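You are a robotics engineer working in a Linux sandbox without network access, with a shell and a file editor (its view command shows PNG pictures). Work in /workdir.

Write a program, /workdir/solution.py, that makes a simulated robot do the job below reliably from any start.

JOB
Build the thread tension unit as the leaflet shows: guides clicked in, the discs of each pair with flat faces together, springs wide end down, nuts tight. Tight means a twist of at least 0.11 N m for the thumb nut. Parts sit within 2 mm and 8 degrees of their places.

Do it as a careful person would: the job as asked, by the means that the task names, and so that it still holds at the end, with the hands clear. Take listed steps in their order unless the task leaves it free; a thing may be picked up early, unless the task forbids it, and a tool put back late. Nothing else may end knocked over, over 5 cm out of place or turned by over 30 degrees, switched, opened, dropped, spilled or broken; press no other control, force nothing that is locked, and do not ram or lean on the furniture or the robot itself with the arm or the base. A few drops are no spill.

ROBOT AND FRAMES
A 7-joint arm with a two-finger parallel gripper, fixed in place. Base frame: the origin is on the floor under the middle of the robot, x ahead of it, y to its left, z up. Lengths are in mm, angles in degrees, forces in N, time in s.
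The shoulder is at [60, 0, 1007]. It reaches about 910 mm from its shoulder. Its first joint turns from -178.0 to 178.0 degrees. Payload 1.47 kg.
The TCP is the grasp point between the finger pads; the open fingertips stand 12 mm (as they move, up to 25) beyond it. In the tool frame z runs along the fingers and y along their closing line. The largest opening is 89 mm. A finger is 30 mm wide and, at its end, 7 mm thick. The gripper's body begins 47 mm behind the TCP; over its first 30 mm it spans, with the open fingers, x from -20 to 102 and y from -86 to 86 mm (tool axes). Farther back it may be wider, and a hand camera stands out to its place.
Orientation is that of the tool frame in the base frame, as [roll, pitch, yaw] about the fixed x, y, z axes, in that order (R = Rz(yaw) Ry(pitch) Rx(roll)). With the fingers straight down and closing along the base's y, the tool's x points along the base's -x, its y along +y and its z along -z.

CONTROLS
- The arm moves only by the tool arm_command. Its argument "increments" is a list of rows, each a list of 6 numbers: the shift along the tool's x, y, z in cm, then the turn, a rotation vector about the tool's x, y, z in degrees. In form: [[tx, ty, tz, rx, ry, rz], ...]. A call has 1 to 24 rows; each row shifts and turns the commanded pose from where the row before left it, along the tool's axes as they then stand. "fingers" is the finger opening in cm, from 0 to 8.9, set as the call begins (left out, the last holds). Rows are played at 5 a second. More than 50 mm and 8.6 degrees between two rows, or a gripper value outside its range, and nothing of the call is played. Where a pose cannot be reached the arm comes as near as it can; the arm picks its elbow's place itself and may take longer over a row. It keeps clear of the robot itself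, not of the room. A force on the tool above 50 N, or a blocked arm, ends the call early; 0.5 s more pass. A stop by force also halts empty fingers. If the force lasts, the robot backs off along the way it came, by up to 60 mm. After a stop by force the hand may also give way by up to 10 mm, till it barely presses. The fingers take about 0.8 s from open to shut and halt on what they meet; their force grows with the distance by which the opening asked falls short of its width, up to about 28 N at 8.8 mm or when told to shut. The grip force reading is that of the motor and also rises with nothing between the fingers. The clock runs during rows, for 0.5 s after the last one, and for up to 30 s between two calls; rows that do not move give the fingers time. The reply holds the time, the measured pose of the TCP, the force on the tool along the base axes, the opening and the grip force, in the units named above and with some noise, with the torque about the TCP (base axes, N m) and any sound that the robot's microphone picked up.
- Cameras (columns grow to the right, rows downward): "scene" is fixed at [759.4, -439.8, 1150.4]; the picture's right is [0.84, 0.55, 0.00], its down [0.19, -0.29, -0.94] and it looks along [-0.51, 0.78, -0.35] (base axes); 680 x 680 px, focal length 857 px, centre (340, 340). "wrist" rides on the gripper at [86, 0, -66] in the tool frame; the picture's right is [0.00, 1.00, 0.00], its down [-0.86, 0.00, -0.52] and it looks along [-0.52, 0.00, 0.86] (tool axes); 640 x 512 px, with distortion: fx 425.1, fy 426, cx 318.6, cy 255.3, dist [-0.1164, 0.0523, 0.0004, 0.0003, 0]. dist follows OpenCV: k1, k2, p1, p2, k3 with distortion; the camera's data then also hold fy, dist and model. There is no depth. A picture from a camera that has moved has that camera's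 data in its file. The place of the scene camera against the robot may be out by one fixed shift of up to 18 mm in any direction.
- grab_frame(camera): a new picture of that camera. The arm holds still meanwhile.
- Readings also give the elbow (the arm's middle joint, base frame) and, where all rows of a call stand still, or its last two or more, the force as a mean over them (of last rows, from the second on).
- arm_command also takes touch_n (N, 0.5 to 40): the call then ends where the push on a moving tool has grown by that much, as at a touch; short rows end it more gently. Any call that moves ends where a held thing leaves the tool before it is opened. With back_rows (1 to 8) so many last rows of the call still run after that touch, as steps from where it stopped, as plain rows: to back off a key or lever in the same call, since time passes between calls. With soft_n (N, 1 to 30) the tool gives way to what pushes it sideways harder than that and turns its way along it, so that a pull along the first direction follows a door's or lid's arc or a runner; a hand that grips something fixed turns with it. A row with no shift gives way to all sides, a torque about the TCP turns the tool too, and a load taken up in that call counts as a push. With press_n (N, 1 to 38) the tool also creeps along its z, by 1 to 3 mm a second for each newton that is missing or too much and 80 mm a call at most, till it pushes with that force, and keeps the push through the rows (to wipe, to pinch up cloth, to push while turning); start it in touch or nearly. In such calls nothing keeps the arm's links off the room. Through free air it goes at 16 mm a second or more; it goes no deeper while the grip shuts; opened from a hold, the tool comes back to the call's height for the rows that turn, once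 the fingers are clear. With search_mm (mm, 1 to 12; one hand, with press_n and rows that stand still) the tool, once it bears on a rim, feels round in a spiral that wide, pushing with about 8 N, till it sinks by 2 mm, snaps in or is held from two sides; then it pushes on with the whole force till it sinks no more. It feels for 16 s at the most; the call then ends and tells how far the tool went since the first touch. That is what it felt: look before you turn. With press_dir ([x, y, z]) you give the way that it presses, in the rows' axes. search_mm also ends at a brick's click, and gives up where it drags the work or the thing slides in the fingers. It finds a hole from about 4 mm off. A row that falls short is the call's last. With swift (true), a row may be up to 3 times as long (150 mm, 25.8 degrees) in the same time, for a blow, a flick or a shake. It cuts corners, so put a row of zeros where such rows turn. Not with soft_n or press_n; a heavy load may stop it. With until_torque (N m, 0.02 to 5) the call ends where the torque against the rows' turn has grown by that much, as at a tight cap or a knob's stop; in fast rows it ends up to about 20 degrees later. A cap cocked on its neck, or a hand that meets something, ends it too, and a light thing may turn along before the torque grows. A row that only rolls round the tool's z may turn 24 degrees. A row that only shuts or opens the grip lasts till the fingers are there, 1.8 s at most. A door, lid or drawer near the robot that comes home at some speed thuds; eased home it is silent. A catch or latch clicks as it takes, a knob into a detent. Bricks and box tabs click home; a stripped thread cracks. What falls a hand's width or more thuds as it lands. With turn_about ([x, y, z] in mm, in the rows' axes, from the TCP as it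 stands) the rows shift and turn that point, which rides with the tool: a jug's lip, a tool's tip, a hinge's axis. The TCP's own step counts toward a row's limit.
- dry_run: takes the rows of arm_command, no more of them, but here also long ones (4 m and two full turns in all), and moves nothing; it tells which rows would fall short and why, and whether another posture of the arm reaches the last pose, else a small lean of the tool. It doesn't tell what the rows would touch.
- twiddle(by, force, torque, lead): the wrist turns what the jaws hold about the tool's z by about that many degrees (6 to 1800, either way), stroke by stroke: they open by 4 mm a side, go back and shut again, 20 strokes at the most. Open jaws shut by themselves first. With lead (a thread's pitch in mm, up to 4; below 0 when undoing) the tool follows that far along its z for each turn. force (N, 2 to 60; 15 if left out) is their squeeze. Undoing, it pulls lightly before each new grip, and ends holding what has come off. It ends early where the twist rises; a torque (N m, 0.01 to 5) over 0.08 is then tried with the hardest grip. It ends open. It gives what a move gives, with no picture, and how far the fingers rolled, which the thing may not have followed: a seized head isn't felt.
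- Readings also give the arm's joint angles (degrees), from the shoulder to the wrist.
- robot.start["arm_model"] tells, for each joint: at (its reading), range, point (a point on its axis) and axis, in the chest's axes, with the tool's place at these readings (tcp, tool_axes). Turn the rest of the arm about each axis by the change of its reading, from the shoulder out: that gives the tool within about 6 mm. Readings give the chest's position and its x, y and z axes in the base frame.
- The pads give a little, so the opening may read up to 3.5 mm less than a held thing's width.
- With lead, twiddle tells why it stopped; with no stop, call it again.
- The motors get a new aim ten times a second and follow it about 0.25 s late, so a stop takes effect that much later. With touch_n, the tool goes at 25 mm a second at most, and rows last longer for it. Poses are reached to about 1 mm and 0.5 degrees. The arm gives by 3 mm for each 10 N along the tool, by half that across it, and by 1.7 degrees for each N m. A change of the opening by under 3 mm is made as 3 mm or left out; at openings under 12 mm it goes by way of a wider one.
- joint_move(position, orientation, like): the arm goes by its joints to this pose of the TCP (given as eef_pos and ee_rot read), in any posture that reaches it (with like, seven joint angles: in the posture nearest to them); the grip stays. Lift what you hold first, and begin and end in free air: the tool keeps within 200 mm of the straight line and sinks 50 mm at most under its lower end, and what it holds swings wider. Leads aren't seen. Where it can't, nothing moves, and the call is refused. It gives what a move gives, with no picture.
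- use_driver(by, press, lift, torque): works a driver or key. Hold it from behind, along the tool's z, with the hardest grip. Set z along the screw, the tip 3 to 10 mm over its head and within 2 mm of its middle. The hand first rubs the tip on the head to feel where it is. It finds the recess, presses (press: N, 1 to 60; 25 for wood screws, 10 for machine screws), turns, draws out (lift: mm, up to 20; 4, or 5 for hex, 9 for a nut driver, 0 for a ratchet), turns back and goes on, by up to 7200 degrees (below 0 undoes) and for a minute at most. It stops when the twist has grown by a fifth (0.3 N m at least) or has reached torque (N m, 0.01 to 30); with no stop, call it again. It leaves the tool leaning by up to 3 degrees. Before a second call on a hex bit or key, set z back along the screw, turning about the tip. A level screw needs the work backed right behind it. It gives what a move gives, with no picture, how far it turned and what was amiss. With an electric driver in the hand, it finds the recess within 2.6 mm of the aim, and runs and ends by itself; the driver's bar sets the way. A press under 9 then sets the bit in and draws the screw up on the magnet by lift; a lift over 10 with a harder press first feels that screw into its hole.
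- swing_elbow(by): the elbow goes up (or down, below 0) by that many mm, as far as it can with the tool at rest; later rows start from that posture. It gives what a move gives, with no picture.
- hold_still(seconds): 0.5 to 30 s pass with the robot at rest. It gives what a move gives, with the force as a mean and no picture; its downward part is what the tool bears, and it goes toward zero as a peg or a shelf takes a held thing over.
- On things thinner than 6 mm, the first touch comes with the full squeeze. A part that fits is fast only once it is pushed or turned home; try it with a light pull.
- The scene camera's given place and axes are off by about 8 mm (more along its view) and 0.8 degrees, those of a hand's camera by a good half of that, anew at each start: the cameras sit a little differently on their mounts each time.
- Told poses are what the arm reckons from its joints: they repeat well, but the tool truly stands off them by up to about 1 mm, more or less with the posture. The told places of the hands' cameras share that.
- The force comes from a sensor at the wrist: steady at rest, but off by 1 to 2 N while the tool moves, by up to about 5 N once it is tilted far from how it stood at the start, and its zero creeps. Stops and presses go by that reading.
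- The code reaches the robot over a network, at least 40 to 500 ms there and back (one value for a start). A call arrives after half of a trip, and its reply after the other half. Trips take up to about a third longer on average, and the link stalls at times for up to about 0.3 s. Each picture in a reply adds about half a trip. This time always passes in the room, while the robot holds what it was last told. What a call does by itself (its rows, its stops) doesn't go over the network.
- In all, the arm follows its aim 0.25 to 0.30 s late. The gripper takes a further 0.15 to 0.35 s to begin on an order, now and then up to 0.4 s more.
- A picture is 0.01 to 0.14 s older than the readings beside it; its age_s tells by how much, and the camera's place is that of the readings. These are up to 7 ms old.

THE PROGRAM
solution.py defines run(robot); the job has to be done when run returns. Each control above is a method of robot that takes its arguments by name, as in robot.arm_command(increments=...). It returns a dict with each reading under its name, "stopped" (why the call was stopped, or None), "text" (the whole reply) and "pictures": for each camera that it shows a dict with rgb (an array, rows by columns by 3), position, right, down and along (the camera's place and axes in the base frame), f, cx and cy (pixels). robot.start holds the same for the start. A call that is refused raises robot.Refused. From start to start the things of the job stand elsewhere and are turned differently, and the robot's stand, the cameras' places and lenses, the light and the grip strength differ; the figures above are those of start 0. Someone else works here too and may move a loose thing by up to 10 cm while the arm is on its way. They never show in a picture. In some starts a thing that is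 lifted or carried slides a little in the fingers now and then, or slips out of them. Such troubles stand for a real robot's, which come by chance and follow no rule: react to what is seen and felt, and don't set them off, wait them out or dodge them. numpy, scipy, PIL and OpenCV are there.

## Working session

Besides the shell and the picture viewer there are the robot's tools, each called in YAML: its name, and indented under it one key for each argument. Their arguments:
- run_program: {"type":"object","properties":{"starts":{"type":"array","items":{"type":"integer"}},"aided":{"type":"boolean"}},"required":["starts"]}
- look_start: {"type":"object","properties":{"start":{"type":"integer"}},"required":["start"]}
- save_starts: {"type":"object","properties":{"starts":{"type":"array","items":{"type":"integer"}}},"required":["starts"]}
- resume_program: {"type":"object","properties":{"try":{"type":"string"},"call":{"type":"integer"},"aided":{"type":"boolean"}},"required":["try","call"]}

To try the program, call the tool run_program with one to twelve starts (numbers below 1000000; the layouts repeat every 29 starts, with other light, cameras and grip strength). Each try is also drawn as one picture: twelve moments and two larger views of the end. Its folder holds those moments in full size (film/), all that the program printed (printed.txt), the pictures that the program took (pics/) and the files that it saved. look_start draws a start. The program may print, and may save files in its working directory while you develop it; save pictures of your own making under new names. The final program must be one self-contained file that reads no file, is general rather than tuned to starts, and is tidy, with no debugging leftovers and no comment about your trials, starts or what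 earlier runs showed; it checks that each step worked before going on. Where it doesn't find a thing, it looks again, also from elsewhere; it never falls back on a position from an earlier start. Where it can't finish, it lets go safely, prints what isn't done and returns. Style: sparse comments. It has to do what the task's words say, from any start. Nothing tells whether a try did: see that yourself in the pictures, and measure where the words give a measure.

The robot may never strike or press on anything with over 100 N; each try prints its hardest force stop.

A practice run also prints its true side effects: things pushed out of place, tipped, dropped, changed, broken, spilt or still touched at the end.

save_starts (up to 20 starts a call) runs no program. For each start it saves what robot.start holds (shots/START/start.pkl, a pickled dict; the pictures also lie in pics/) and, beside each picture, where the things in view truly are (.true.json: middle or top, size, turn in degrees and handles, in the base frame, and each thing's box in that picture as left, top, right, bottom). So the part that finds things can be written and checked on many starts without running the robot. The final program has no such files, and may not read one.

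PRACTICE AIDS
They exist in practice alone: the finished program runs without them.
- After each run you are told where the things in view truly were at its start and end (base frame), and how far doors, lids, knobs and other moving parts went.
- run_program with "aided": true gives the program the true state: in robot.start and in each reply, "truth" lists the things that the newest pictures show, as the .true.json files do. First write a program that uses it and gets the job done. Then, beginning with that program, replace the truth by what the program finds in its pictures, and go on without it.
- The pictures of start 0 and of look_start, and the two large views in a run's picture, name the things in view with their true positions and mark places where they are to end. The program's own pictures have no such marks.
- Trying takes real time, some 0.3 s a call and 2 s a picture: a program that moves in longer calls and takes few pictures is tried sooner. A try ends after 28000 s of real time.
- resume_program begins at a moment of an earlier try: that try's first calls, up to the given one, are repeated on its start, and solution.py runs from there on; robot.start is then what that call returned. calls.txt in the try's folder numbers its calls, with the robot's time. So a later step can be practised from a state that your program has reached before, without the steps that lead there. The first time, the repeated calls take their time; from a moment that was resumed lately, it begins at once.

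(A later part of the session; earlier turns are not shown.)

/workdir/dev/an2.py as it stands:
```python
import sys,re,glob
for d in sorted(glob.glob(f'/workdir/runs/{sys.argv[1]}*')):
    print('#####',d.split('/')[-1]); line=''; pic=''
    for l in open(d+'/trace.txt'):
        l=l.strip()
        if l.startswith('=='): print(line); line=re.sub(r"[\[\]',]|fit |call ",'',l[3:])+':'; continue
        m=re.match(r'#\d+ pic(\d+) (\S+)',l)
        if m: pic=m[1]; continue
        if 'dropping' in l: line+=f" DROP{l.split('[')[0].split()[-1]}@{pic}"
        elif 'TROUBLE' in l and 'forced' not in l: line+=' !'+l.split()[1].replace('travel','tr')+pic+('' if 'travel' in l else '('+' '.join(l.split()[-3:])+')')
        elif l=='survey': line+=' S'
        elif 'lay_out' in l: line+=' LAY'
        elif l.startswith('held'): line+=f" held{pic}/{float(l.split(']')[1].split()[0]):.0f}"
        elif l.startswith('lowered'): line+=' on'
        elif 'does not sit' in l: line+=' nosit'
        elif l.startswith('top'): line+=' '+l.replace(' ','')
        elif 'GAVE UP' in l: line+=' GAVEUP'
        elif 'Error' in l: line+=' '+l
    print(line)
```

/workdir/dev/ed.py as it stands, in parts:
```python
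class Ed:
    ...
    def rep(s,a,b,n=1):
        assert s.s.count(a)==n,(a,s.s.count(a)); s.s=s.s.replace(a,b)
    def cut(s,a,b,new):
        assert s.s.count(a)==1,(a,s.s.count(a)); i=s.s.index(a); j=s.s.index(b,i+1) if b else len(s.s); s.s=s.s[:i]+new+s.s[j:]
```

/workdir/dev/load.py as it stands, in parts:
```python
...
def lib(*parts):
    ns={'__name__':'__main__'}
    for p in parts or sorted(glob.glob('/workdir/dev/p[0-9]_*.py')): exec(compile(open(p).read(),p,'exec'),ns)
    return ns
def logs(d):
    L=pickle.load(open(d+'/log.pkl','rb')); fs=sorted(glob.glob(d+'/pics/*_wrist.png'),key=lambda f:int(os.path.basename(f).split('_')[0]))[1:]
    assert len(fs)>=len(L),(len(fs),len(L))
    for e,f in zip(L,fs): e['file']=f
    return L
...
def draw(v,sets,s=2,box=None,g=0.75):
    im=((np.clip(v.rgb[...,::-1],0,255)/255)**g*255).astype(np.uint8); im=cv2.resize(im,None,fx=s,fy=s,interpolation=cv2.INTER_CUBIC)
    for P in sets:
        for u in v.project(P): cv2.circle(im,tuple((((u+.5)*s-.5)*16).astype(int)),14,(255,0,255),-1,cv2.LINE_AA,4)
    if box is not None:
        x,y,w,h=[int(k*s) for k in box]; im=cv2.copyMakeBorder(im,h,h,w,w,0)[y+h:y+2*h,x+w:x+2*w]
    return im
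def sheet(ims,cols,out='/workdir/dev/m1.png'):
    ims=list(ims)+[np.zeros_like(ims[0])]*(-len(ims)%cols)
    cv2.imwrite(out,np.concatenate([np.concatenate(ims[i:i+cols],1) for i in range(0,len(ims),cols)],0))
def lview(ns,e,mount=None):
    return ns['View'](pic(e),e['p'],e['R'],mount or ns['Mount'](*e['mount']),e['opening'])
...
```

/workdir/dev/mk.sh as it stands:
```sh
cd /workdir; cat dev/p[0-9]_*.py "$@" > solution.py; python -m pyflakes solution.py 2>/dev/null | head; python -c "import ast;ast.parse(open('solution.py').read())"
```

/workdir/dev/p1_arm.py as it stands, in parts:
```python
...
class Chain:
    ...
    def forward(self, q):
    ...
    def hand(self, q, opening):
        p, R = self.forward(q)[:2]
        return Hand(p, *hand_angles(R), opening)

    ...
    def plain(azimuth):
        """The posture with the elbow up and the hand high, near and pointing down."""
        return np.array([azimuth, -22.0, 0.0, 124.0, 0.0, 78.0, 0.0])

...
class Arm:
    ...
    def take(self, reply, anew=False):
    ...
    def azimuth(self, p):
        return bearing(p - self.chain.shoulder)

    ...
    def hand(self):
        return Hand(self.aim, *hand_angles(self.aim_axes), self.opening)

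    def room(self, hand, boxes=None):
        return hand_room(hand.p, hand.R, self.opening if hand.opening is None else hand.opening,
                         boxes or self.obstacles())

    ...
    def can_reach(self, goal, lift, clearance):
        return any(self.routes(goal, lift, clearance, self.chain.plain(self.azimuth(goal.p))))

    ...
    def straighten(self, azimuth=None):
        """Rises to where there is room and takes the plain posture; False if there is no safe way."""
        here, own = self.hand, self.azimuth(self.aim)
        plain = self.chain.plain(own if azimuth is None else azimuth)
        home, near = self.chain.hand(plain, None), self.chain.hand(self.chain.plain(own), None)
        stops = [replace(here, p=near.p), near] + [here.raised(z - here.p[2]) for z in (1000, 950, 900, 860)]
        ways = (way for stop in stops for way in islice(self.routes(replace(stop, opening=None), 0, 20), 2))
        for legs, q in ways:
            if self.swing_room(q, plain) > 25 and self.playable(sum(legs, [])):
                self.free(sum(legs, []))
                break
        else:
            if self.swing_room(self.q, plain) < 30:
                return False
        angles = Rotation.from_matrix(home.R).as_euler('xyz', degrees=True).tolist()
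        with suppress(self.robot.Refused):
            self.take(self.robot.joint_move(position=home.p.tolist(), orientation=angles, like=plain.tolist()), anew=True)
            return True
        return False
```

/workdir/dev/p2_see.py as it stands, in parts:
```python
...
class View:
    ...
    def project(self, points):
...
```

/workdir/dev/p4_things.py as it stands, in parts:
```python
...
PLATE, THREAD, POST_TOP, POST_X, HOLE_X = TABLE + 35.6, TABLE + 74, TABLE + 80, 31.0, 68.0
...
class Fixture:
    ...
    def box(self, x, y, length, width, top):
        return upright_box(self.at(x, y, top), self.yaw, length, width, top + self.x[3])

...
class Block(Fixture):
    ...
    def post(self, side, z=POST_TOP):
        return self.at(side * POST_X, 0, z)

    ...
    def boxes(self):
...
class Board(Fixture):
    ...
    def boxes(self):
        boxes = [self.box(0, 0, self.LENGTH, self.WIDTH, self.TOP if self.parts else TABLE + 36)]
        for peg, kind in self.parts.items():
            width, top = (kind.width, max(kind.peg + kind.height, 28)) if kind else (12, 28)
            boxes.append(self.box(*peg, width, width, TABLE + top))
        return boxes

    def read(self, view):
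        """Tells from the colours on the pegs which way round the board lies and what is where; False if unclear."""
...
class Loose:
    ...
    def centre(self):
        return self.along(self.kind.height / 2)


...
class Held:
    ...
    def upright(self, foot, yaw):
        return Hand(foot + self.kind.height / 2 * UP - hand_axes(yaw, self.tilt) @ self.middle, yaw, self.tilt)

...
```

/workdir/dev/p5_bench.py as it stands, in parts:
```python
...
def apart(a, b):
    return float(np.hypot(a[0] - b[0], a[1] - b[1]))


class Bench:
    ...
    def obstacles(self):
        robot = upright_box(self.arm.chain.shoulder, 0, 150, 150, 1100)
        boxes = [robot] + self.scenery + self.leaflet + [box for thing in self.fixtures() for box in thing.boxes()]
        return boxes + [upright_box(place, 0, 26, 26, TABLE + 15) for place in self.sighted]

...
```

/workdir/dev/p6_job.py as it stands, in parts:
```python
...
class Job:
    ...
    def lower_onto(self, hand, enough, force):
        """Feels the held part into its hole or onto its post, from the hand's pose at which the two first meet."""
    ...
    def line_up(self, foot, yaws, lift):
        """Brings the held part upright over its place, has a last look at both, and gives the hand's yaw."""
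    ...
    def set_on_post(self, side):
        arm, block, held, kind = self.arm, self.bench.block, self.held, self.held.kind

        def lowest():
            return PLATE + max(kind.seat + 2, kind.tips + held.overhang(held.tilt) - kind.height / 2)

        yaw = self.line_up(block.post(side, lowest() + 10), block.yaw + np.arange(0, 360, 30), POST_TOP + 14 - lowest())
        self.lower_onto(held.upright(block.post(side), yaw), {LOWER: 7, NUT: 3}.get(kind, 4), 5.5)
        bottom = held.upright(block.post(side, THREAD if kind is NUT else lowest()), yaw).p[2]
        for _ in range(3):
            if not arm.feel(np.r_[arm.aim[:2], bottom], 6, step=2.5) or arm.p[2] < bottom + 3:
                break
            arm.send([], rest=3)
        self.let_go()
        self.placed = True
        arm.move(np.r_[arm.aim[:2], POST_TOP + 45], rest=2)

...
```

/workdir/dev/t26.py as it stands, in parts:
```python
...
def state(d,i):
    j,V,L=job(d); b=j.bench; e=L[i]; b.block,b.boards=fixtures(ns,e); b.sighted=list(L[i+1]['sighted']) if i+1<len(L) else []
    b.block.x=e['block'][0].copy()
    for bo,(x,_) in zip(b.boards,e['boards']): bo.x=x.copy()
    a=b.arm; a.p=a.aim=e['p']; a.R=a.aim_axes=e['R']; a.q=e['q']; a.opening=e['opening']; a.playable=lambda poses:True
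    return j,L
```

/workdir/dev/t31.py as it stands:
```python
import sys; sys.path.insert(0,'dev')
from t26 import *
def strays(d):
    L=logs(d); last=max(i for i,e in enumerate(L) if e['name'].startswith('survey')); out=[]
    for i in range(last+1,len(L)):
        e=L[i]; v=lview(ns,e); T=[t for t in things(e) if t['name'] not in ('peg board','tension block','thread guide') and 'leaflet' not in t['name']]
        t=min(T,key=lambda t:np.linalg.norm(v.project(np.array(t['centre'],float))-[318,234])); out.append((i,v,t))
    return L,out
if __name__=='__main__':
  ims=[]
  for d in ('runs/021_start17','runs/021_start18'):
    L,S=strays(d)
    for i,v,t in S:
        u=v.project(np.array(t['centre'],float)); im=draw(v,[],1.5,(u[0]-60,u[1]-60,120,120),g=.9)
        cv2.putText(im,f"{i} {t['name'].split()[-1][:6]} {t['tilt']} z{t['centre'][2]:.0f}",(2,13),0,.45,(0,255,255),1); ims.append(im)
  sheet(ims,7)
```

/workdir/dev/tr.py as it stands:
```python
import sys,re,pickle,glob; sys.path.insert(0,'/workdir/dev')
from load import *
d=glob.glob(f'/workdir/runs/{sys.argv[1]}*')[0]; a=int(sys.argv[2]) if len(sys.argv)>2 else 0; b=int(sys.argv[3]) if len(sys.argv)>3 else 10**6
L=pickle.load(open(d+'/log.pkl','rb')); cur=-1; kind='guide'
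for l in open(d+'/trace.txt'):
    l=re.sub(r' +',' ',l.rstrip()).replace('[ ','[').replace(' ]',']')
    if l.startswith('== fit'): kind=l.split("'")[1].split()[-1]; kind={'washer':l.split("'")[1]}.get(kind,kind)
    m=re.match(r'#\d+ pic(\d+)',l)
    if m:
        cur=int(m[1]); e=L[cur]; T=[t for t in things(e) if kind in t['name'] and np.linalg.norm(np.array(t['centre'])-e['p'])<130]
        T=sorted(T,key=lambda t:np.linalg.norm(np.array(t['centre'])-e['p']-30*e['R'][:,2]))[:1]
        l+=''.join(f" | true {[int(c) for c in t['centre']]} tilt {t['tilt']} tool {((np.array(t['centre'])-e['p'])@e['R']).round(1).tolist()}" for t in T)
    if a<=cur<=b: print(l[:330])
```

```bash
cd /workdir && cat dev/t26.py dev/load.py dev/ed.py; cat dev/t32.py | head -50
```

```text
import sys,time; sys.path.insert(0,'dev')
from load import *
ns=lib()
class R: Refused=ValueError
def job(d):
    L=logs(d); s=int(d.split('start')[1])%29; r=R(); r.start=pickle.load(open(f'shots/{s}/start.pkl','rb')); j=ns['Job'](r); b=j.bench
    b.mount=ns['Mount'](*L[-1]['mount']); V=[lview(ns,e,b.mount) for e in L[:3]]; b.azimuth=b.arm.azimuth(V[1].p)
    b.block=b.map_out(V); return j,V,L
if __name__=='__main__':
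  for d in ['runs/017_start13','runs/017_start9','runs/017_start15']:
    j,V,L=job(d); b=j.bench
    for bo in b.boards: print(d,bo.x,[bo.read(v) for v in V],bo.x)
    C=b.candidates(ns['GUIDE'],V,b.mat.centre,480,.15); print(C)
    t=time.time(); P=b.free_places(); print(len(P),P[:3],time.time()-t)
    part=ns['Loose'](ns['GUIDE'],740,np.array([*C[0][:2],30,0.]))
    t=time.time(); W=ns['pinches'](part,20); print(len(W),W[2:4],time.time()-t)
    t=time.time(); print([b.arm.can_reach(w.hand(part),30,5) for w in W[:6]],time.time()-t)
    print(b.arm.chain.hand(b.arm.chain.plain(20),None))
def state(d,i):
    j,V,L=job(d); b=j.bench; e=L[i]; b.block,b.boards=fixtures(ns,e); b.sighted=list(L[i+1]['sighted']) if i+1<len(L) else []
    b.block.x=e['block'][0].copy()
    for bo,(x,_) in zip(b.boards,e['boards']): bo.x=x.copy()
    a=b.arm; a.p=a.aim=e['p']; a.R=a.aim_axes=e['R']; a.q=e['q']; a.opening=e['opening']; a.playable=lambda poses:True
    return j,L
import glob,pickle,os,sys,numpy as np,cv2
np.set_printoptions(precision=2,suppress=True,linewidth=170)
def lib(*parts):
    ns={'__name__':'__main__'}
    for p in parts or sorted(glob.glob('/workdir/dev/p[0-9]_*.py')): exec(compile(open(p).read(),p,'exec'),ns)
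    return ns
def logs(d):
    L=pickle.load(open(d+'/log.pkl','rb')); fs=sorted(glob.glob(d+'/pics/*_wrist.png'),key=lambda f:int(os.path.basename(f).split('_')[0]))[1:]
    assert len(fs)>=len(L),(len(fs),len(L))
    for e,f in zip(L,fs): e['file']=f
    return L
def pic(e):
    p=dict(e['pic']); p['rgb']=cv2.imread(e['file'])[...,::-1].copy(); return p
def view(ns,e,mount=None):
    p=pic(e)
    if mount is None: mount=ns['Mount'](e['R'].T@(p['position']-e['p']),e['R'].T@ns['camera_axes'](p))
    v=ns['View'](p,e['p'],e['R'],mount,e['opening']); return v
def old(ns,f,mount=None):
    d=pickle.load(open(f,'rb')); p=d['pic']; r=d['r']
    P=np.array(r['eef_pos']); R=ns['Rotation'].from_euler('xyz',r['ee_rot'],degrees=True).as_matrix()
    if mount is None: mount=ns['Mount'](R.T@(p['position']-P),R.T@ns['camera_axes'](p))
    return ns['View'](p,P,R,mount,r['gripper_width'])
def things(e):
    T=e['truth']; return T if isinstance(T,list) else (T or {}).get('things',[])
def draw(v,sets,s=2,box=None,g=0.75):
    im=((np.clip(v.rgb[...,::-1],0,255)/255)**g*255).astype(np.uint8); im=cv2.resize(im,None,fx=s,fy=s,interpolation=cv2.INTER_CUBIC)
    for P in sets:
        for u in v.project(P): cv2.circle(im,tuple((((u+.5)*s-.5)*16).astype(int)),14,(255,0,255),-1,cv2.LINE_AA,4)
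    if box is not None:
        x,y,w,h=[int(k*s) for k in box]; im=cv2.copyMakeBorder(im,h,h,w,w,0)[y+h:y+2*h,x+w:x+2*w]
    return im
def sheet(ims,cols,out='/workdir/dev/m1.png'):
    ims=list(ims)+[np.zeros_like(ims[0])]*(-len(ims)%cols)
    cv2.imwrite(out,np.concatenate([np.concatenate(ims[i:i+cols],1) for i in range(0,len(ims),cols)],0))
def lview(ns,e,mount=None):
    return ns['View'](pic(e),e['p'],e['R'],mount or ns['Mount'](*e['mount']),e['opening'])
def rundir(k): return glob.glob(f'/workdir/runs/{k}*')[0]
def fixtures(ns,e):
    K={k.name:k for k in ns['STACK']}
    bl=ns['Block'](e['block'][0][:2],e['block'][0][2]); bl.guides=set(e['block'][1]); bl.stacks={k:[K[q] for q in s] for k,s in e['block'][2].items()}
    bs=[]
    for x,parts in e['boards']:
        b=ns['Board'](x[:2],x[2]); b.parts={k:K.get(q) for k,q in parts.items()}; bs.append(b)
    return bl,bs
class Ed:
    def __init__(s,p): s.p='/workdir/dev/'+p; s.s=open(s.p).read()
    def __enter__(s): return s
    def __exit__(s,t,*a):
        if t is None: open(s.p,'w').write(s.s)
    def rep(s,a,b,n=1):
        assert s.s.count(a)==n,(a,s.s.count(a)); s.s=s.s.replace(a,b)
    def cut(s,a,b,new):
        assert s.s.count(a)==1,(a,s.s.count(a)); i=s.s.index(a); j=s.s.index(b,i+1) if b else len(s.s); s.s=s.s[:i]+new+s.s[j:]
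import sys; sys.path.insert(0,'dev')
from t31 import *
KK={'felt washer':'FELT','tension disc':'UPPER','brass collar':'COLLAR','cone spring':'SPRING','stop washer':'STOP','thumb nut':'NUT'}
_f=ns['fit_outline']; F=[]
def ff(*a,**k):
    f=_f(*a,**k); F.append(f); return f
ns['fit_outline']=ff
for d in ('runs/021_start17','runs/021_start18'):
    L,S=strays(d); j,_=state(d,S[0][0]); b=j.bench; SV=[lview(ns,e) for e in L if e['name'].startswith('survey')][-4:]; sv={}
    for i,v,t in S:
        k=ns[KK[t['name']]]; c=np.array(t['centre'],float); C=b.candidates(k,[v],c,130); rank=[n for n,p in enumerate(C) if ns['apart'](p,c)<10]
        if k not in sv: sv[k]=b.candidates(k,SV,b.mat.centre,480)
        r2=[n for n,p in enumerate(sv[k]) if ns['apart'](p,c)<12]; F.clear()
        part=b.recognise(k,v,C[rank[0]]) if rank else None
        false=[tuple(p.round().astype(int).tolist()) for p in C[:4] if all(ns['apart'](p,q['centre'])>12 for _,_,q in S if q['name']==t['name']) and b.recognise(k,v,p)]
        print(i,t['name'][-6:],t['tilt'],int(c[2]),'rank',rank[:1],len(C),'survey',r2[:1],[(round(f.support,2),f.count) for f in F[:len(k.rests)]],part and ((part.centre-c).round(1),part.x[3].round()),false or '')
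```

```bash
cd /workdir && cat > /tmp/e.py <<'E'
import sys; sys.path.insert(0,'dev')
from ed import Ed
with Ed('p1_arm.py') as e:
    e.cut("        angles = Rotation.from_matrix(home.R)", None, '''        for stages in (1, 3):
            with suppress(self.robot.Refused):
                for q in np.linspace(self.q, plain, stages + 1)[1:]:
                    self.swing_to(q)
                return True
        return False

    def swing_to(self, q):
        p, R = self.chain.forward(q)[:2]
        angles = Rotation.from_matrix(R).as_euler('xyz', degrees=True)
        self.take(self.robot.joint_move(position=p.tolist(), orientation=angles.tolist(), like=q.tolist()), anew=True)
''')
    e.rep("        home, near = self.chain.hand(plain, None), self.chain.hand(self.chain.plain(own), None)\n","        near = self.chain.hand(self.chain.plain(own), None)\n")
with Ed('p6_job.py') as e:
    e.cut("        yaw = self.line_up(block.post(side, lowest() + 10)", "        self.lower_onto(held.upright(block.post(side), yaw)", '''        def spares_neighbours(yaw):
            neighbours = [box for box in block.boxes()[1:] if apart(box.centre, block.post(side)) > 1]
            return arm.room(replace(held.upright(block.post(side, lowest()), yaw), opening=kind.width + 9), neighbours) > 11

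        yaws = filter(spares_neighbours, block.yaw + np.arange(0, 360, 15))
        yaw = self.line_up(block.post(side, lowest() + 10), yaws, POST_TOP + 14 - lowest())
''')
E
python /tmp/e.py; python dev/tr.py 022_start19 47 56 | cut -c1-150 | head -60
```

```text
#357 pic47 take_from_peg<fetch [417. 209.5 813.] [36. 0.] w 38.4 t 573 q [-55. 12. -15.] | true [416, 210, 760] tilt 180 tool [-0.5, -1.0, 53.0]
 fit refit [441.91 126.4 126.6 0.32] 0.79 354
 #359 arm {'touch_n': 5} [417.3, 210.3, 777.1] F [-0.3, -0.2, 0.0] w 38.4
 held lower disc [-0.33 -0. 16.48] -0.0 29.6
 NOTE dropping lower disc 0.37 [368.73 272.55 845.]
 TROUBLE _slip forced slip
 #368 arm {} [368.6, 272.6, 844.4] F [-0.28, -0.23, 0.11] w 0.0
#373 pic48 look_at<search_near [360.8 268.3 821.9] [42. 0.] w 88.8 t 597 q [-56. 4. -3.] | true [364, 277, 742] tilt 180 tool [8.0, -4.4, 79.9]
 fit recognise [364.31 277.18 -0. 90.] 0.93 75
 fit recognise [365.67 278.23 0. -90.] 0.62 80
#377 pic49 take_loose<fetch [364.9 277.2 794.3] [30. 0.] w 42.4 t 601 q [-51. 17. -0.] | true [364, 277, 742] tilt 180 tool [-1.0, -0.3, 52.3]
 fit take_loose [364.61 277.5 1.23 90.] 0.83 75
 #379 arm {'touch_n': 4} [364.9, 277.7, 764.1] F [-0.1, -0.1, 0.3] w 42.4 TOUCH
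 TROUBLE grip the fingers missed the lower disc
 #382 arm {} [366.0, 279.0, 769.0] F [-0.35, -0.11, -0.03] w 38.0
 #387 arm {} [357.1, 273.0, 821.8] F [-0.25, -0.14, -0.04] w 88.8
#388 pic50 look_at<search_near [357.1 273. 821.8] [42. 0.] w 88.8 t 619 q [-56. 4. -3.]
 fit recognise [364.55 280.22 -0. 90.] 0.95 74
 fit recognise [365.86 281.29 0. -90.] 0.63 81
#392 pic51 take_loose<fetch [365. 280.1 794.7] [30. -0.] w 41.6 t 624 q [-53. 19. -1.]
 fit take_loose [364.57 279.86 0.52 90.] 0.8 74
 #394 arm {'touch_n': 4} [365.0, 279.7, 764.2] F [-0.2, -0.1, 0.1] w 41.6 TOUCH
 TROUBLE grip the fingers missed the lower disc
 #397 arm {} [366.7, 279.9, 769.0] F [-0.33, -0.17, 0.05] w 38.0
 #402 arm {} [356.9, 275.2, 822.6] F [-0.16, -0.09, 0.04] w 88.8
#403 pic52 look_at<search_near [356.9 275.2 822.6] [43. 0.] w 88.8 t 642 q [-56. 4. -3.]
 fit recognise [361. 288.53 -0. 90.] 0.91 74
 fit recognise [362.29 289.54 -0. -90.] 0.57 80
#407 pic53 take_loose<fetch [361.2 288.9 794.7] [30. 0.] w 42.4 t 647 q [-53. 19. -0.]
 fit take_loose [361.39 288.61 -0.4 90.] 0.79 75
 #409 arm {'touch_n': 4} [361.5, 289.2, 764.1] F [-0.3, -0.3, 0.2] w 42.4 TOUCH
 TROUBLE grip the fingers missed the lower disc
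 #412 arm {} [363.2, 288.4, 769.2] F [-0.33, -0.23, -0.01] w 38.0
 #417 arm {} [354.6, 283.4, 822.3] F [-0.3, -0.22, 0.06] w 88.8
#418 pic54 look_at<search_near [354.6 283.4 822.3] [44. 0.] w 88.8 t 665 q [-54. 6. -4.]
 fit recognise [359.2 294.61 -0. 90.] 0.89 74
 fit recognise [360.4 295.73 0. -90.] 0.53 81
#422 pic55 take_loose<fetch [359.3 294.2 794.7] [30. 0.] w 42.4 t 669 q [-52. 20. 0.]
 fit take_loose [359.05 294.89 -0.38 90.] 0.75 75
 #424 arm {'touch_n': 4} [358.8, 295.0, 764.0] F [-0.4, -0.5, 0.5] w 42.4 TOUCH
 TROUBLE grip the fingers missed the lower disc
 #427 arm {} [361.8, 294.8, 769.2] F [-0.44, -0.26, -0.16] w 38.0
 #432 arm {} [352.2, 289.3, 821.8] F [-0.37, -0.12, 0.04] w 88.8
#433 pic56 look_at<search_near [352.2 289.3 821.8] [45. 0.] w 88.8 t 687 q [-54. 7. -5.] | true [356, 303, 742] tilt 180 tool [12.2, -7.0, 79.8]
 fit recognise [356.58 303.23 -0. 90.] 0.89 74
 fit recognise [357.84 304.26 0. -90.] 0.59 81
```

```bash
cd /workdir && sed -n 375,379p runs/022_start19/calls.txt && cat > solution.py <<'E'
import numpy as np
from scipy.spatial.transform import Rotation
def run(robot):
    Z=[0]*6
    def go(r,p,**k):
        R=Rotation.from_euler('xyz',r['ee_rot'],degrees=True).as_matrix(); d=R.T@(np.array(p)-r['eef_pos'])/10
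        n=int(np.linalg.norm(d)/(0.2 if 'touch_n' in k else 2))+1
        return robot.arm_command(increments=[[*(d/n),0,0,0]]*n+([] if 'touch_n' in k else [Z]*3),**k)
    r=robot.arm_command(increments=[Z]*2)
    for mode,op in (('press8',36),('press15',36),('press25',36),('deep2',36),('deep4',36),('press15',42),('deep4',42),('deep6',36),('deep0',34)):
        g=robot.grab_frame(camera='wrist'); T=g['truth']; T=T if isinstance(T,list) else T['things']
        c=[t for t in T if t['name']=='tension disc' and t['centre'][2]<750]
        if not c: print('lost'); return
        c=np.array(c[0]['centre'],float)+[0.6,0.2,0]
        r=go(r,[*c[:2],771],fingers=op/10); r=go(r,[*c[:2],760],touch_n=4); z=r['eef_pos'][2]
        if mode.startswith('press'):
            f=float(mode[5:]); r=robot.arm_command(increments=[Z]*3,press_n=f); z1=r['eef_pos'][2]; F=r['contact_force']
            r=robot.arm_command(increments=[Z]*6,press_n=f,fingers=0)
        else:
            r=robot.arm_command(increments=[[0,0,float(mode[4:])/10,0,0,0]]+[Z]*2); z1=r['eef_pos'][2]; F=r['contact_force']
            r=robot.arm_command(increments=[Z]*6,fingers=0)
        w=r['gripper_width']; z2=r['eef_pos'][2]; F2=r['contact_force']
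        r=go(r,[*r['eef_pos'][:2],780]); w2=r['gripper_width']
        print(mode,op,c,z,z1,F,'->',w,z2,F2,w2)
        if w2>20: r=go(r,[*r['eef_pos'][:2],766.5])
        r=robot.arm_command(increments=[Z]*4,fingers=4.5); r=go(r,[*r['eef_pos'][:2],800])
E
```

```text
375 599.6 s arm_command
376 601.3 s arm_command
377 601.6 s grab_frame
378 603.5 s arm_command
379 605.6 s arm_command
```

resume_program:
  try: "runs/022_start19"
  call: 377
  aided: true

```text
start 19: the program ran to its end; ended at 618 s after 10 calls; force stops 0; side effects: none; picture: runs/025_start19/film.png
truly, at the start (base frame, mm): tension block middle [282.0, 346.0, 780.0], turned -97.0 degrees; felt washer middle [129.0, 571.0, 763.0], turned 139.0 degrees; tension disc middle [131.0, 490.0, 760.0], turned 139.0 degrees; tension disc middle [48.0, 561.0, 763.0], turned 139.0 degrees; brass collar middle [170.0, 535.0, 763.0], turned 139.0 degrees; cone spring middle [173.0, 454.0, 768.0], turned 139.0 degrees; stop washer middle [87.0, 607.0, 763.0], turned 139.0 degrees; felt washer middle [401.0, 130.0, 763.0], turned 127.0 degrees; tension disc middle [416.0, 210.0, 760.0], turned 127.0 degrees; tension disc middle [482.0, 122.0, 763.0], turned 127.0 degrees; brass collar middle [368.0, 174.0, 763.0], turned 127.0 degrees; cone spring middle [434.0, 86.0, 768.0], turned 127.0 degrees; stop washer middle [467.0, 42.0, 763.0], turned 127.0 degrees; thumb nut middle [89.0, 525.0, 768.0], turned 139.0 degrees; thread guide middle [394.0, 417.0, 747.0], turned 13.0 degrees; thumb nut middle [449.0, 166.0, 768.0], turned 127.0 degrees
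truly, at the end (base frame, mm): 
press8 36 [364.6 277.2 742. ] 764.6 764.5 [-3.2, -2.5, 9.4] -> 0.0 769.3 [-0.4, -0.2, 0.0] 0.0
lost
```

```bash
cd /workdir && python - <<'E'
s=open('solution.py').read()
s=s.replace("(('press8',36),('press15',36),('press25',36),('deep2',36),('deep4',36),('press15',42),('deep4',42),('deep6',36),('deep0',34))","(('deep4',36),('press20',36),('deep7',36),('press32',36),('deep4',44),('deep2',34))")
s=s.replace("""        g=robot.grab_frame(camera='wrist'); T=g['truth']; T=T if isinstance(T,list) else T['things']
        c=[t for t in T if t['name']=='tension disc' and t['centre'][2]<750]
""","""        for dz in (0,20,20,20):
            if dz: r=go(r,np.array(r['eef_pos'])+[-4,-3,dz],fingers=8.9)
            g=robot.grab_frame(camera='wrist'); T=g['truth']; T=T if isinstance(T,list) else T['things']
            c=[t for t in T if t['name']=='tension disc' and t['centre'][2]<750]
            if c: break
""")
s=s.replace("r=go(r,[*c[:2],771],fingers=op/10);","r=robot.arm_command(increments=[Z]*4,fingers=op/10); r=go(r,[*c[:2],790]); r=go(r,[*c[:2],771]);")
open('solution.py','w').write(s)
E
```

```text
(no output)
```

resume_program:
  try: "runs/022_start19"
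  call: 377
  aided: true

```text
start 19: the program ran to its end; ended at 665 s after 38 calls; force stops 2, the hardest at 66 N; side effects: none; picture: runs/026_start19/film.png
truly, at the start (base frame, mm): tension block middle [282.0, 346.0, 780.0], turned -97.0 degrees; felt washer middle [129.0, 571.0, 763.0], turned 139.0 degrees; tension disc middle [131.0, 490.0, 760.0], turned 139.0 degrees; tension disc middle [48.0, 561.0, 763.0], turned 139.0 degrees; brass collar middle [170.0, 535.0, 763.0], turned 139.0 degrees; cone spring middle [173.0, 454.0, 768.0], turned 139.0 degrees; stop washer middle [87.0, 607.0, 763.0], turned 139.0 degrees; felt washer middle [401.0, 130.0, 763.0], turned 127.0 degrees; tension disc middle [416.0, 210.0, 760.0], turned 127.0 degrees; tension disc middle [482.0, 122.0, 763.0], turned 127.0 degrees; brass collar middle [368.0, 174.0, 763.0], turned 127.0 degrees; cone spring middle [434.0, 86.0, 768.0], turned 127.0 degrees; stop washer middle [467.0, 42.0, 763.0], turned 127.0 degrees; thumb nut middle [89.0, 525.0, 768.0], turned 139.0 degrees; thread guide middle [394.0, 417.0, 747.0], turned 13.0 degrees; thumb nut middle [449.0, 166.0, 768.0], turned 127.0 degrees
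truly, at the end (base frame, mm): 
deep4 36 [364.6 277.2 742. ] 764.6 764.5 [-4.1, -2.9, 11.7] -> 0.0 769.1 [0.1, -0.3, 0.1] 0.0
press20 36 [366.6 279.2 742. ] 764.7 763.2 [-4.2, -2.9, 15.7] -> 28.0 765.4 [-3.8, -3.8, 20.9] 0.0
deep7 36 [366.6 281.2 742. ] 765.0 764.6 [-6.2, -5.4, 19.2] -> 20.8 768.9 [-1.5, -0.2, 8.6] 0.0
lost
```

```bash
cd /workdir; sh dev/mk.sh dev/dbg.py; python dev/tr.py 022_start19 78 84 | cut -c1-150 | grep -v "arm {}" | head -32; echo; python dev/tr.py 022_start20 76 80 | cut -c1-150 | grep -v "arm {}"| head -24; echo;  python dev/tr.py 022_start20 89 96 | cut -c1-150 | grep -v "arm {}"| head -44
```

```text
#665 pic78 look_at<search_near [240.3 389.7 822.1] [111. -0.] w 88.4 t 1058 q [19. -4. -43.] | true [239, 396, 742] tilt 0 tool [6.5, 0.9, 80.1]
 fit recognise [238.86 396.88 -0. 90.] 0.91 69
 fit recognise [238.76 398.15 285.44 5.12] 0.32 69
#670 pic79 take_loose<fetch [238.4 396.3 794.6] [0. 0.] w 30.8 t 1066 q [14. -5. 69.] | true [239, 396, 742] tilt 0 tool [0.6, 0.3, 52.6]
 fit take_loose [244.82 395.93 -0. 90.] 0.36 69
 TROUBLE take_loose the brass collar is no longer where it was
#677 pic80 look_at<search_near [235.7 400.5 822.9] [111. -10.] w 88.8 t 1077 q [21. -14. -31.] | true [239, 396, 742] tilt 0 tool [8.8, 1.6, 80.6]
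 fit recognise [239.28 396.48 -0. 90.] 0.83 69
 fit recognise [237.87 398.5 287.23 -12.48] 0.49 68
#682 pic81 take_loose<fetch [239.2 396.3 794.6] [0. 0.] w 30.4 t 1086 q [17. -6. 70.] | true [239, 396, 742] tilt 0 tool [-0.3, 0.1, 52.6]
 fit take_loose [244.92 395.85 0.01 90.] 0.35 69
 TROUBLE take_loose the brass collar is no longer where it was
#689 pic82 look_at<search_near [236.1 399.7 822.7] [111. -10.] w 88.8 t 1097 q [19. -14. -32.] | true [239, 396, 742] tilt 0 tool [9.6, 1.4, 80.3]
 fit recognise [239.05 396.65 0. 90.] 0.88 69
 fit recognise [237.76 398.54 289.41 -12.69] 0.46 68
#694 pic83 take_loose<fetch [239.4 396.1 795.2] [0. -0.] w 30.8 t 1105 q [15. -5. 69.] | true [239, 396, 742] tilt 0 tool [-0.3, -0.1, 53.2]
 fit take_loose [244.52 395.73 0.02 90.] 0.36 69
 TROUBLE take_loose the brass collar is no longer where it was
#701 pic84 look_at<search_near [236.4 400. 823.] [111. -10.] w 88.8 t 1116 q [22. -15. -31.] | true [239, 396, 742] tilt 0 tool [9.3, 1.0, 80.6]
 fit recognise [239.07 396.78 0. 90.] 0.88 69
 fit recognise [237.03 400.8 97.32 -2.67] 0.41 69

#513 pic76 look_at<search_near [521. 250.7 825.6] [28. 0.] w 88.9 t 830 q [-27. 15. -10.]
 fit recognise [531.95 259.11 0. 90.] 0.77 69
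 fit recognise [533.51 259.15 36.89 -1.02] 0.49 68
 TROUBLE travel there is no clear way for the arm
 TROUBLE travel there is no clear way for the arm
#518 pic77 look_at<search_near [520.3 254.9 825.6] [29. 0.] w 88.9 t 837 q [-26. 14. -10.]
 fit recognise [532.08 259.48 -0. 90.] 0.77 69
 fit recognise [533.55 259.61 39.19 -1.68] 0.55 69
 TROUBLE travel there is no clear way for the arm
 TROUBLE travel there is no clear way for the arm
#523 pic78 look_at<search_near [519.9 255. 825.6] [29. 0.] w 88.9 t 844 q [-26. 14. -9.]
 fit recognise [532.02 259.42 0. 90.] 0.8 69
 fit recognise [533.8 259.67 223.86 -2.44] 0.47 68
 TROUBLE travel there is no clear way for the arm
 TROUBLE travel there is no clear way for the arm
#528 pic79 look_at<search_near [519.6 255.1 825.4] [29. 0.] w 88.9 t 852 q [-27. 15. -10.]
 fit recognise [532.01 259.42 0. 90.] 0.77 69
 fit recognise [533.93 259.68 220.56 -0.2] 0.49 68
 TROUBLE travel there is no clear way for the arm
 TROUBLE travel there is no clear way for the arm
#533 pic80 look_at<search_near [520.2 255.4 825.4] [29. 0.] w 88.9 t 859 q [-26. 14. -10.]
 fit recognise [532.23 259.56 0. 90.] 0.77 69
 fit recognise [533.69 259.7 41.13 -0.98] 0.51 68
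 TROUBLE travel there is no clear way for the arm

#590 pic89 take_loose<fetch [350.5 355.6 834.8] [-135. -30.] w 31.5 t 946 q [-23. -64. -118.]
 fit take_loose [348.06 358.79 223.98 -12.86] 0.4 68
 TROUBLE take_loose the cone spring is no longer where it was
#596 pic90 look_at<search_near [348.6 356.3 826.5] [96. -10.] w 88.9 t 957 q [-14. -4. -40.]
 fit recognise [363.56 366.48 0. 90.] 0.51 69
 fit recognise [363.07 367.05 290.5 -8.67] 0.63 68
 fit recognise [364.33 370.38 -0. -90.] 0.61 66
 TROUBLE travel there is no clear way for the arm
#601 pic91 take_loose<fetch [360.9 373.2 797.8] [-70. -15.] w 31.5 t 967 q [-25. 39. 86.]
 fit take_loose [361.22 363.42 277.79 -8.67] 0.21 68
 TROUBLE take_loose the cone spring is no longer where it was
#608 pic92 look_at<search_near [362.5 354.6 826.2] [96. 0.] w 88.5 t 980 q [-14. 4. -49.]
 fit recognise [363.3 366.13 -0. 90.] 0.66 70
 fit recognise [362.99 367.05 278.82 -14.35] 0.71 68
 fit recognise [362.83 371.84 -0. -90.] 0.6 65
 TROUBLE travel there is no clear way for the arm
#613 pic93 take_loose<fetch [361.8 377.7 798.2] [-81. -15.] w 31.9 t 990 q [-26. 40. 98.]
 fit take_loose [361.51 363.73 271.08 -14.35] 0.25 67
 TROUBLE take_loose the cone spring is no longer where it was
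#620 pic94 look_at<search_near [362.2 354.2 826.2] [95. -0.] w 88.9 t 1003 q [-14. 4. -49.]
 fit recognise [363.01 366.56 0. 90.] 0.63 70
 fit recognise [362.99 368.08 277.32 -6.45] 0.75 68
 fit recognise [364.41 370.2 0. -90.] 0.71 65
 TROUBLE travel there is no clear way for the arm
#625 pic95 take_loose<fetch [362. 379.2 798.7] [-82. -15.] w 31.5 t 1013 q [-26. 40. 99.]
 fit take_loose [363.55 362.38 270.29 0.] 0.28 68
 TROUBLE take_loose the cone spring is no longer where it was
#632 pic96 look_at<search_near [362.2 355.5 825.8] [95. 0.] w 88.9 t 1026 q [-14. 4. -49.]
 fit recognise [362.97 366.53 0. 90.] 0.66 70
 fit recognise [363.03 367.1 278.01 -14.99] 0.76 68
 fit recognise [364.53 370.17 -0. -90.] 0.68 65
 TROUBLE travel there is no clear way for the arm
```

```bash
cd /workdir && cat > dev/t40.py <<'E'
import sys; sys.path.insert(0,'dev')
from load import *
ns=lib(); ims=[]
for d,i,c in (('022_start19',78,(239,396,742)),('022_start19',79,(239,396,742)),('022_start20',76,(532,259,745)),('022_start20',92,(363,367,748)),('022_start20',93,(363,367,748)),('022_start20',95,(363,367,748))):
    L=logs('runs/'+d); v=lview(ns,L[i]); u=v.project(np.array(c,float)); ims.append(draw(v,[],2,(u[0]-90,u[1]-75,180,150)))
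sheet(ims,3)
E
python dev/t40.py
```

```text
(no output)
```

View /workdir/dev/m1.png

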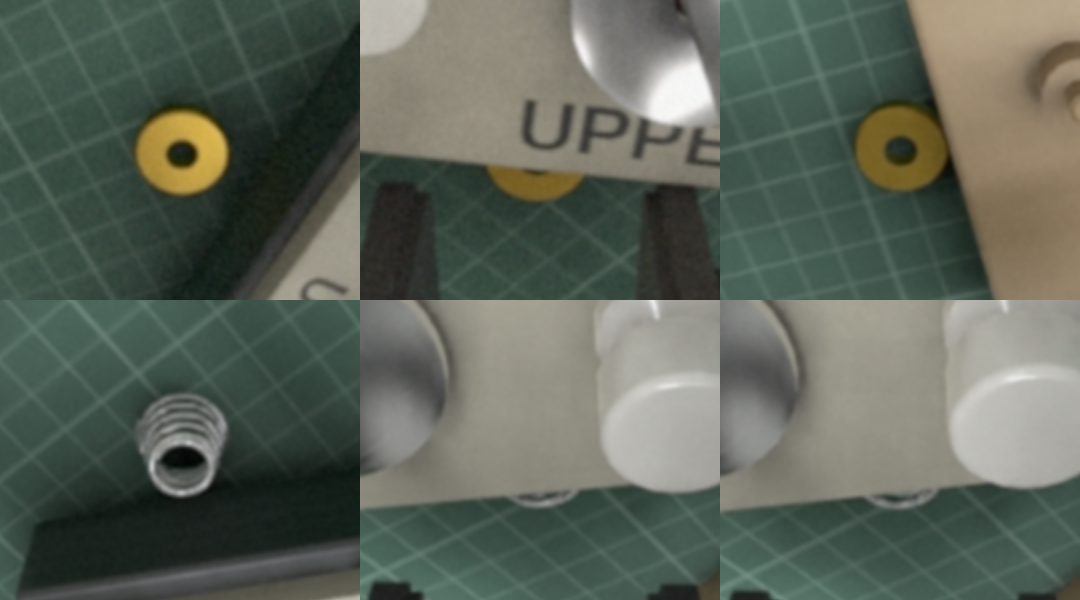

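```bash
cd /workdir && cat > dev/t41.py <<'E'
import sys; sys.path.insert(0,'dev')
from t26 import *
j,L=state('runs/022_start20',76); b=j.bench; a=b.arm
part=ns['Loose'](ns['COLLAR'],740,np.array([531.95,259.11,0,90.])); print(b.sighted,[bo.x for bo in b.boards])
D,O=ns['pinches'](part,a.azimuth(part.centre)); print(len(D),len(O))
R=sorted(((a.room(p.hand(part)),i) for i,p in enumerate(D)),reverse=True)[:5]
for r,i in R: print(round(r,1),D[i],a.can_reach(D[i].hand(part),30,3))
h=D[R[0][1]].hand(part); B=b.obstacles(); print(sorted((round(a.room(h,[x]),1),tuple(x.centre.round()),tuple(x.half)) for x in B)[:3])
E
python dev/t41.py; python dev/an2.py 022 | grep -i "nut\|spring\|stop\|upper" | cut -c1-330
```

```text
[array([495.34, 266.86, 739.99]), array([489.4 , 380.12, 775.23]), array([425.4 , 318.12, 775.23]), array([479.4 , 336.12, 775.23]), array([501.4 , 342.12, 775.23]), array([469.4 , 370.12, 775.23])] [array([221.41, 442.17, 335.6 ,  -0.09]), array([600.6 , 161.1 , 134.25,   0.54])]
168 0
1.0 Pinch(height=np.float64(2.5500000000000003), width=18.6, opening=23.6, turn=270, tilt=0, across=13, gap=0.0) False
1.0 Pinch(height=np.float64(2.5500000000000003), width=18.6, opening=23.6, turn=90, tilt=0, across=-13, gap=0.0) False
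0.5 Pinch(height=np.float64(2.5500000000000003), width=18.6, opening=23.6, turn=120, tilt=0, across=-5, gap=0.0) False
0.5 Pinch(height=np.float64(2.5500000000000003), width=18.6, opening=23.6, turn=300, tilt=0, across=5, gap=0.0) False
0.3 Pinch(height=np.float64(2.5500000000000003), width=18.6, opening=30.6, turn=150, tilt=0, across=-10, gap=0.0) False
[(1.0, (np.float64(601.0), np.float64(161.0), np.float64(746.0)), (np.float64(107.5), np.float64(57.5), np.float64(5.771066665776402))), (7.0, (np.float64(495.0), np.float64(267.0), np.float64(748.0)), (np.float64(13.0), np.float64(13.0), np.float64(7.5))), (16.6, (np.float64(565.0), np.float64(241.0), np.float64(754.0)), (np.float64(6.0), np.float64(6.0), np.float64(14.271066665776402)))]
upper disc 1 585: held70/0 DROP1.0@70
upper disc -1 603: held72/0 DROP0.63@72 held74/0 on
cone spring 1 830: held105/0 DROP0.58@105 !tr107 !tr107 !tr110 held111/-125 LAY !tr111 !tr112 held113/-125 LAY !tr114 held115/-57 LAY !take_loose117(where it was) S !tr125 !take_loose126(where it was) !tr127 !take_loose128(where it was) !tr129 !tr129 !tr130 !take_loose131(where it was) !tr132 !take_loose133(where it was) !tr134 
cone spring -1 1012: held135/-0 DROP1.0@135
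stop washer 1 1029: held137/-0 DROP0.27@137 held139/-0 on nosit topNone S !tr148 S !seek154(to be found) GAVEUP
stop washer -1 1120: held155/-0 DROP0.76@155 held157/0 on
thumb nut 1 1159: held160/0 DROP1.0@160 !line_up161(in the fingers) on
thumb nut -1 1200: held164/-0 DROP0.11@164 held166/0 on nosit top6.1 !see_home168(down its post) nosit top6.2 !see_home169(down its post) nosit top6.0 !see_home170(down its post) nosit top6.0 !see_home171(down its post) nosit top6.0 !see_home172(down its post) nosit top5.9 !see_home173(down its post) nosit top5.7 !see_home174(do
upper disc 1 338: held48/-0 DROP0.42@48 held50/-0 on
upper disc -1 380: held53/-0 DROP0.23@53 S !tr58 !tr60 S !tr67 !tr68 !tr68 !seek68(to be found) GAVEUP
cone spring 1 565: held87/-0 DROP0.33@87 !tr88 !take_loose89(where it was) !tr90 !take_loose91(where it was) !tr92 !take_loose93(where it was) !tr94 !take_loose95(where it was) !tr96 !take_loose97(where it was) held99/-0 on
cone spring -1 662: held102/0 DROP0.83@102 !tr103 !grip104(the cone spring) !take_loose106(where it was) !take_loose108(where it was) !tr109 !take_loose110(where it was) !tr111 !take_loose112(where it was) !take_loose114(where it was) !grip116(the cone spring) !tr118 !take_loose119(where it was) !tr122 !tr122 !tr125 !grip126(the
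stop washer 1 829: held129/-0 DROP0.0@129 held131/-0 on
stop washer -1 867: held134/-0 DROP0.43@134 nosit S !take_loose144(where it was) S S !tr157 !take_loose158(where it was) S S !tr171 !take_loose172(where it was) S !tr179 !take_loose180(where it was) S S !tr193 !take_loose194(where it was) S S !tr208 !take_loose209(where it was) !tr211 !take_loose212(where it was) S S !tr225 !tak
thumb nut 1 1303: held257/0 DROP0.16@257 nosit !tr259 held260/-125 LAY !tr261 held262/-125 LAY !tr263 held264/-125 LAY !tr265 held266/-125 LAY !tr267 held268/-60 LAY held270/0 on
thumb nut -1 1463: held273/0 DROP0.3@273 held275/0 on nosit top5.4 !see_home277(down its post) nosit top5.4 !see_home278(down its post) nosit top5.6 !see_home279(down its post) nosit top5.4 !see_home280(down its post) nosit top5.4 !see_home281(down its post) nosit top5.4 !see_home282(down its post) nosit top5.4 !see_home283(down
```

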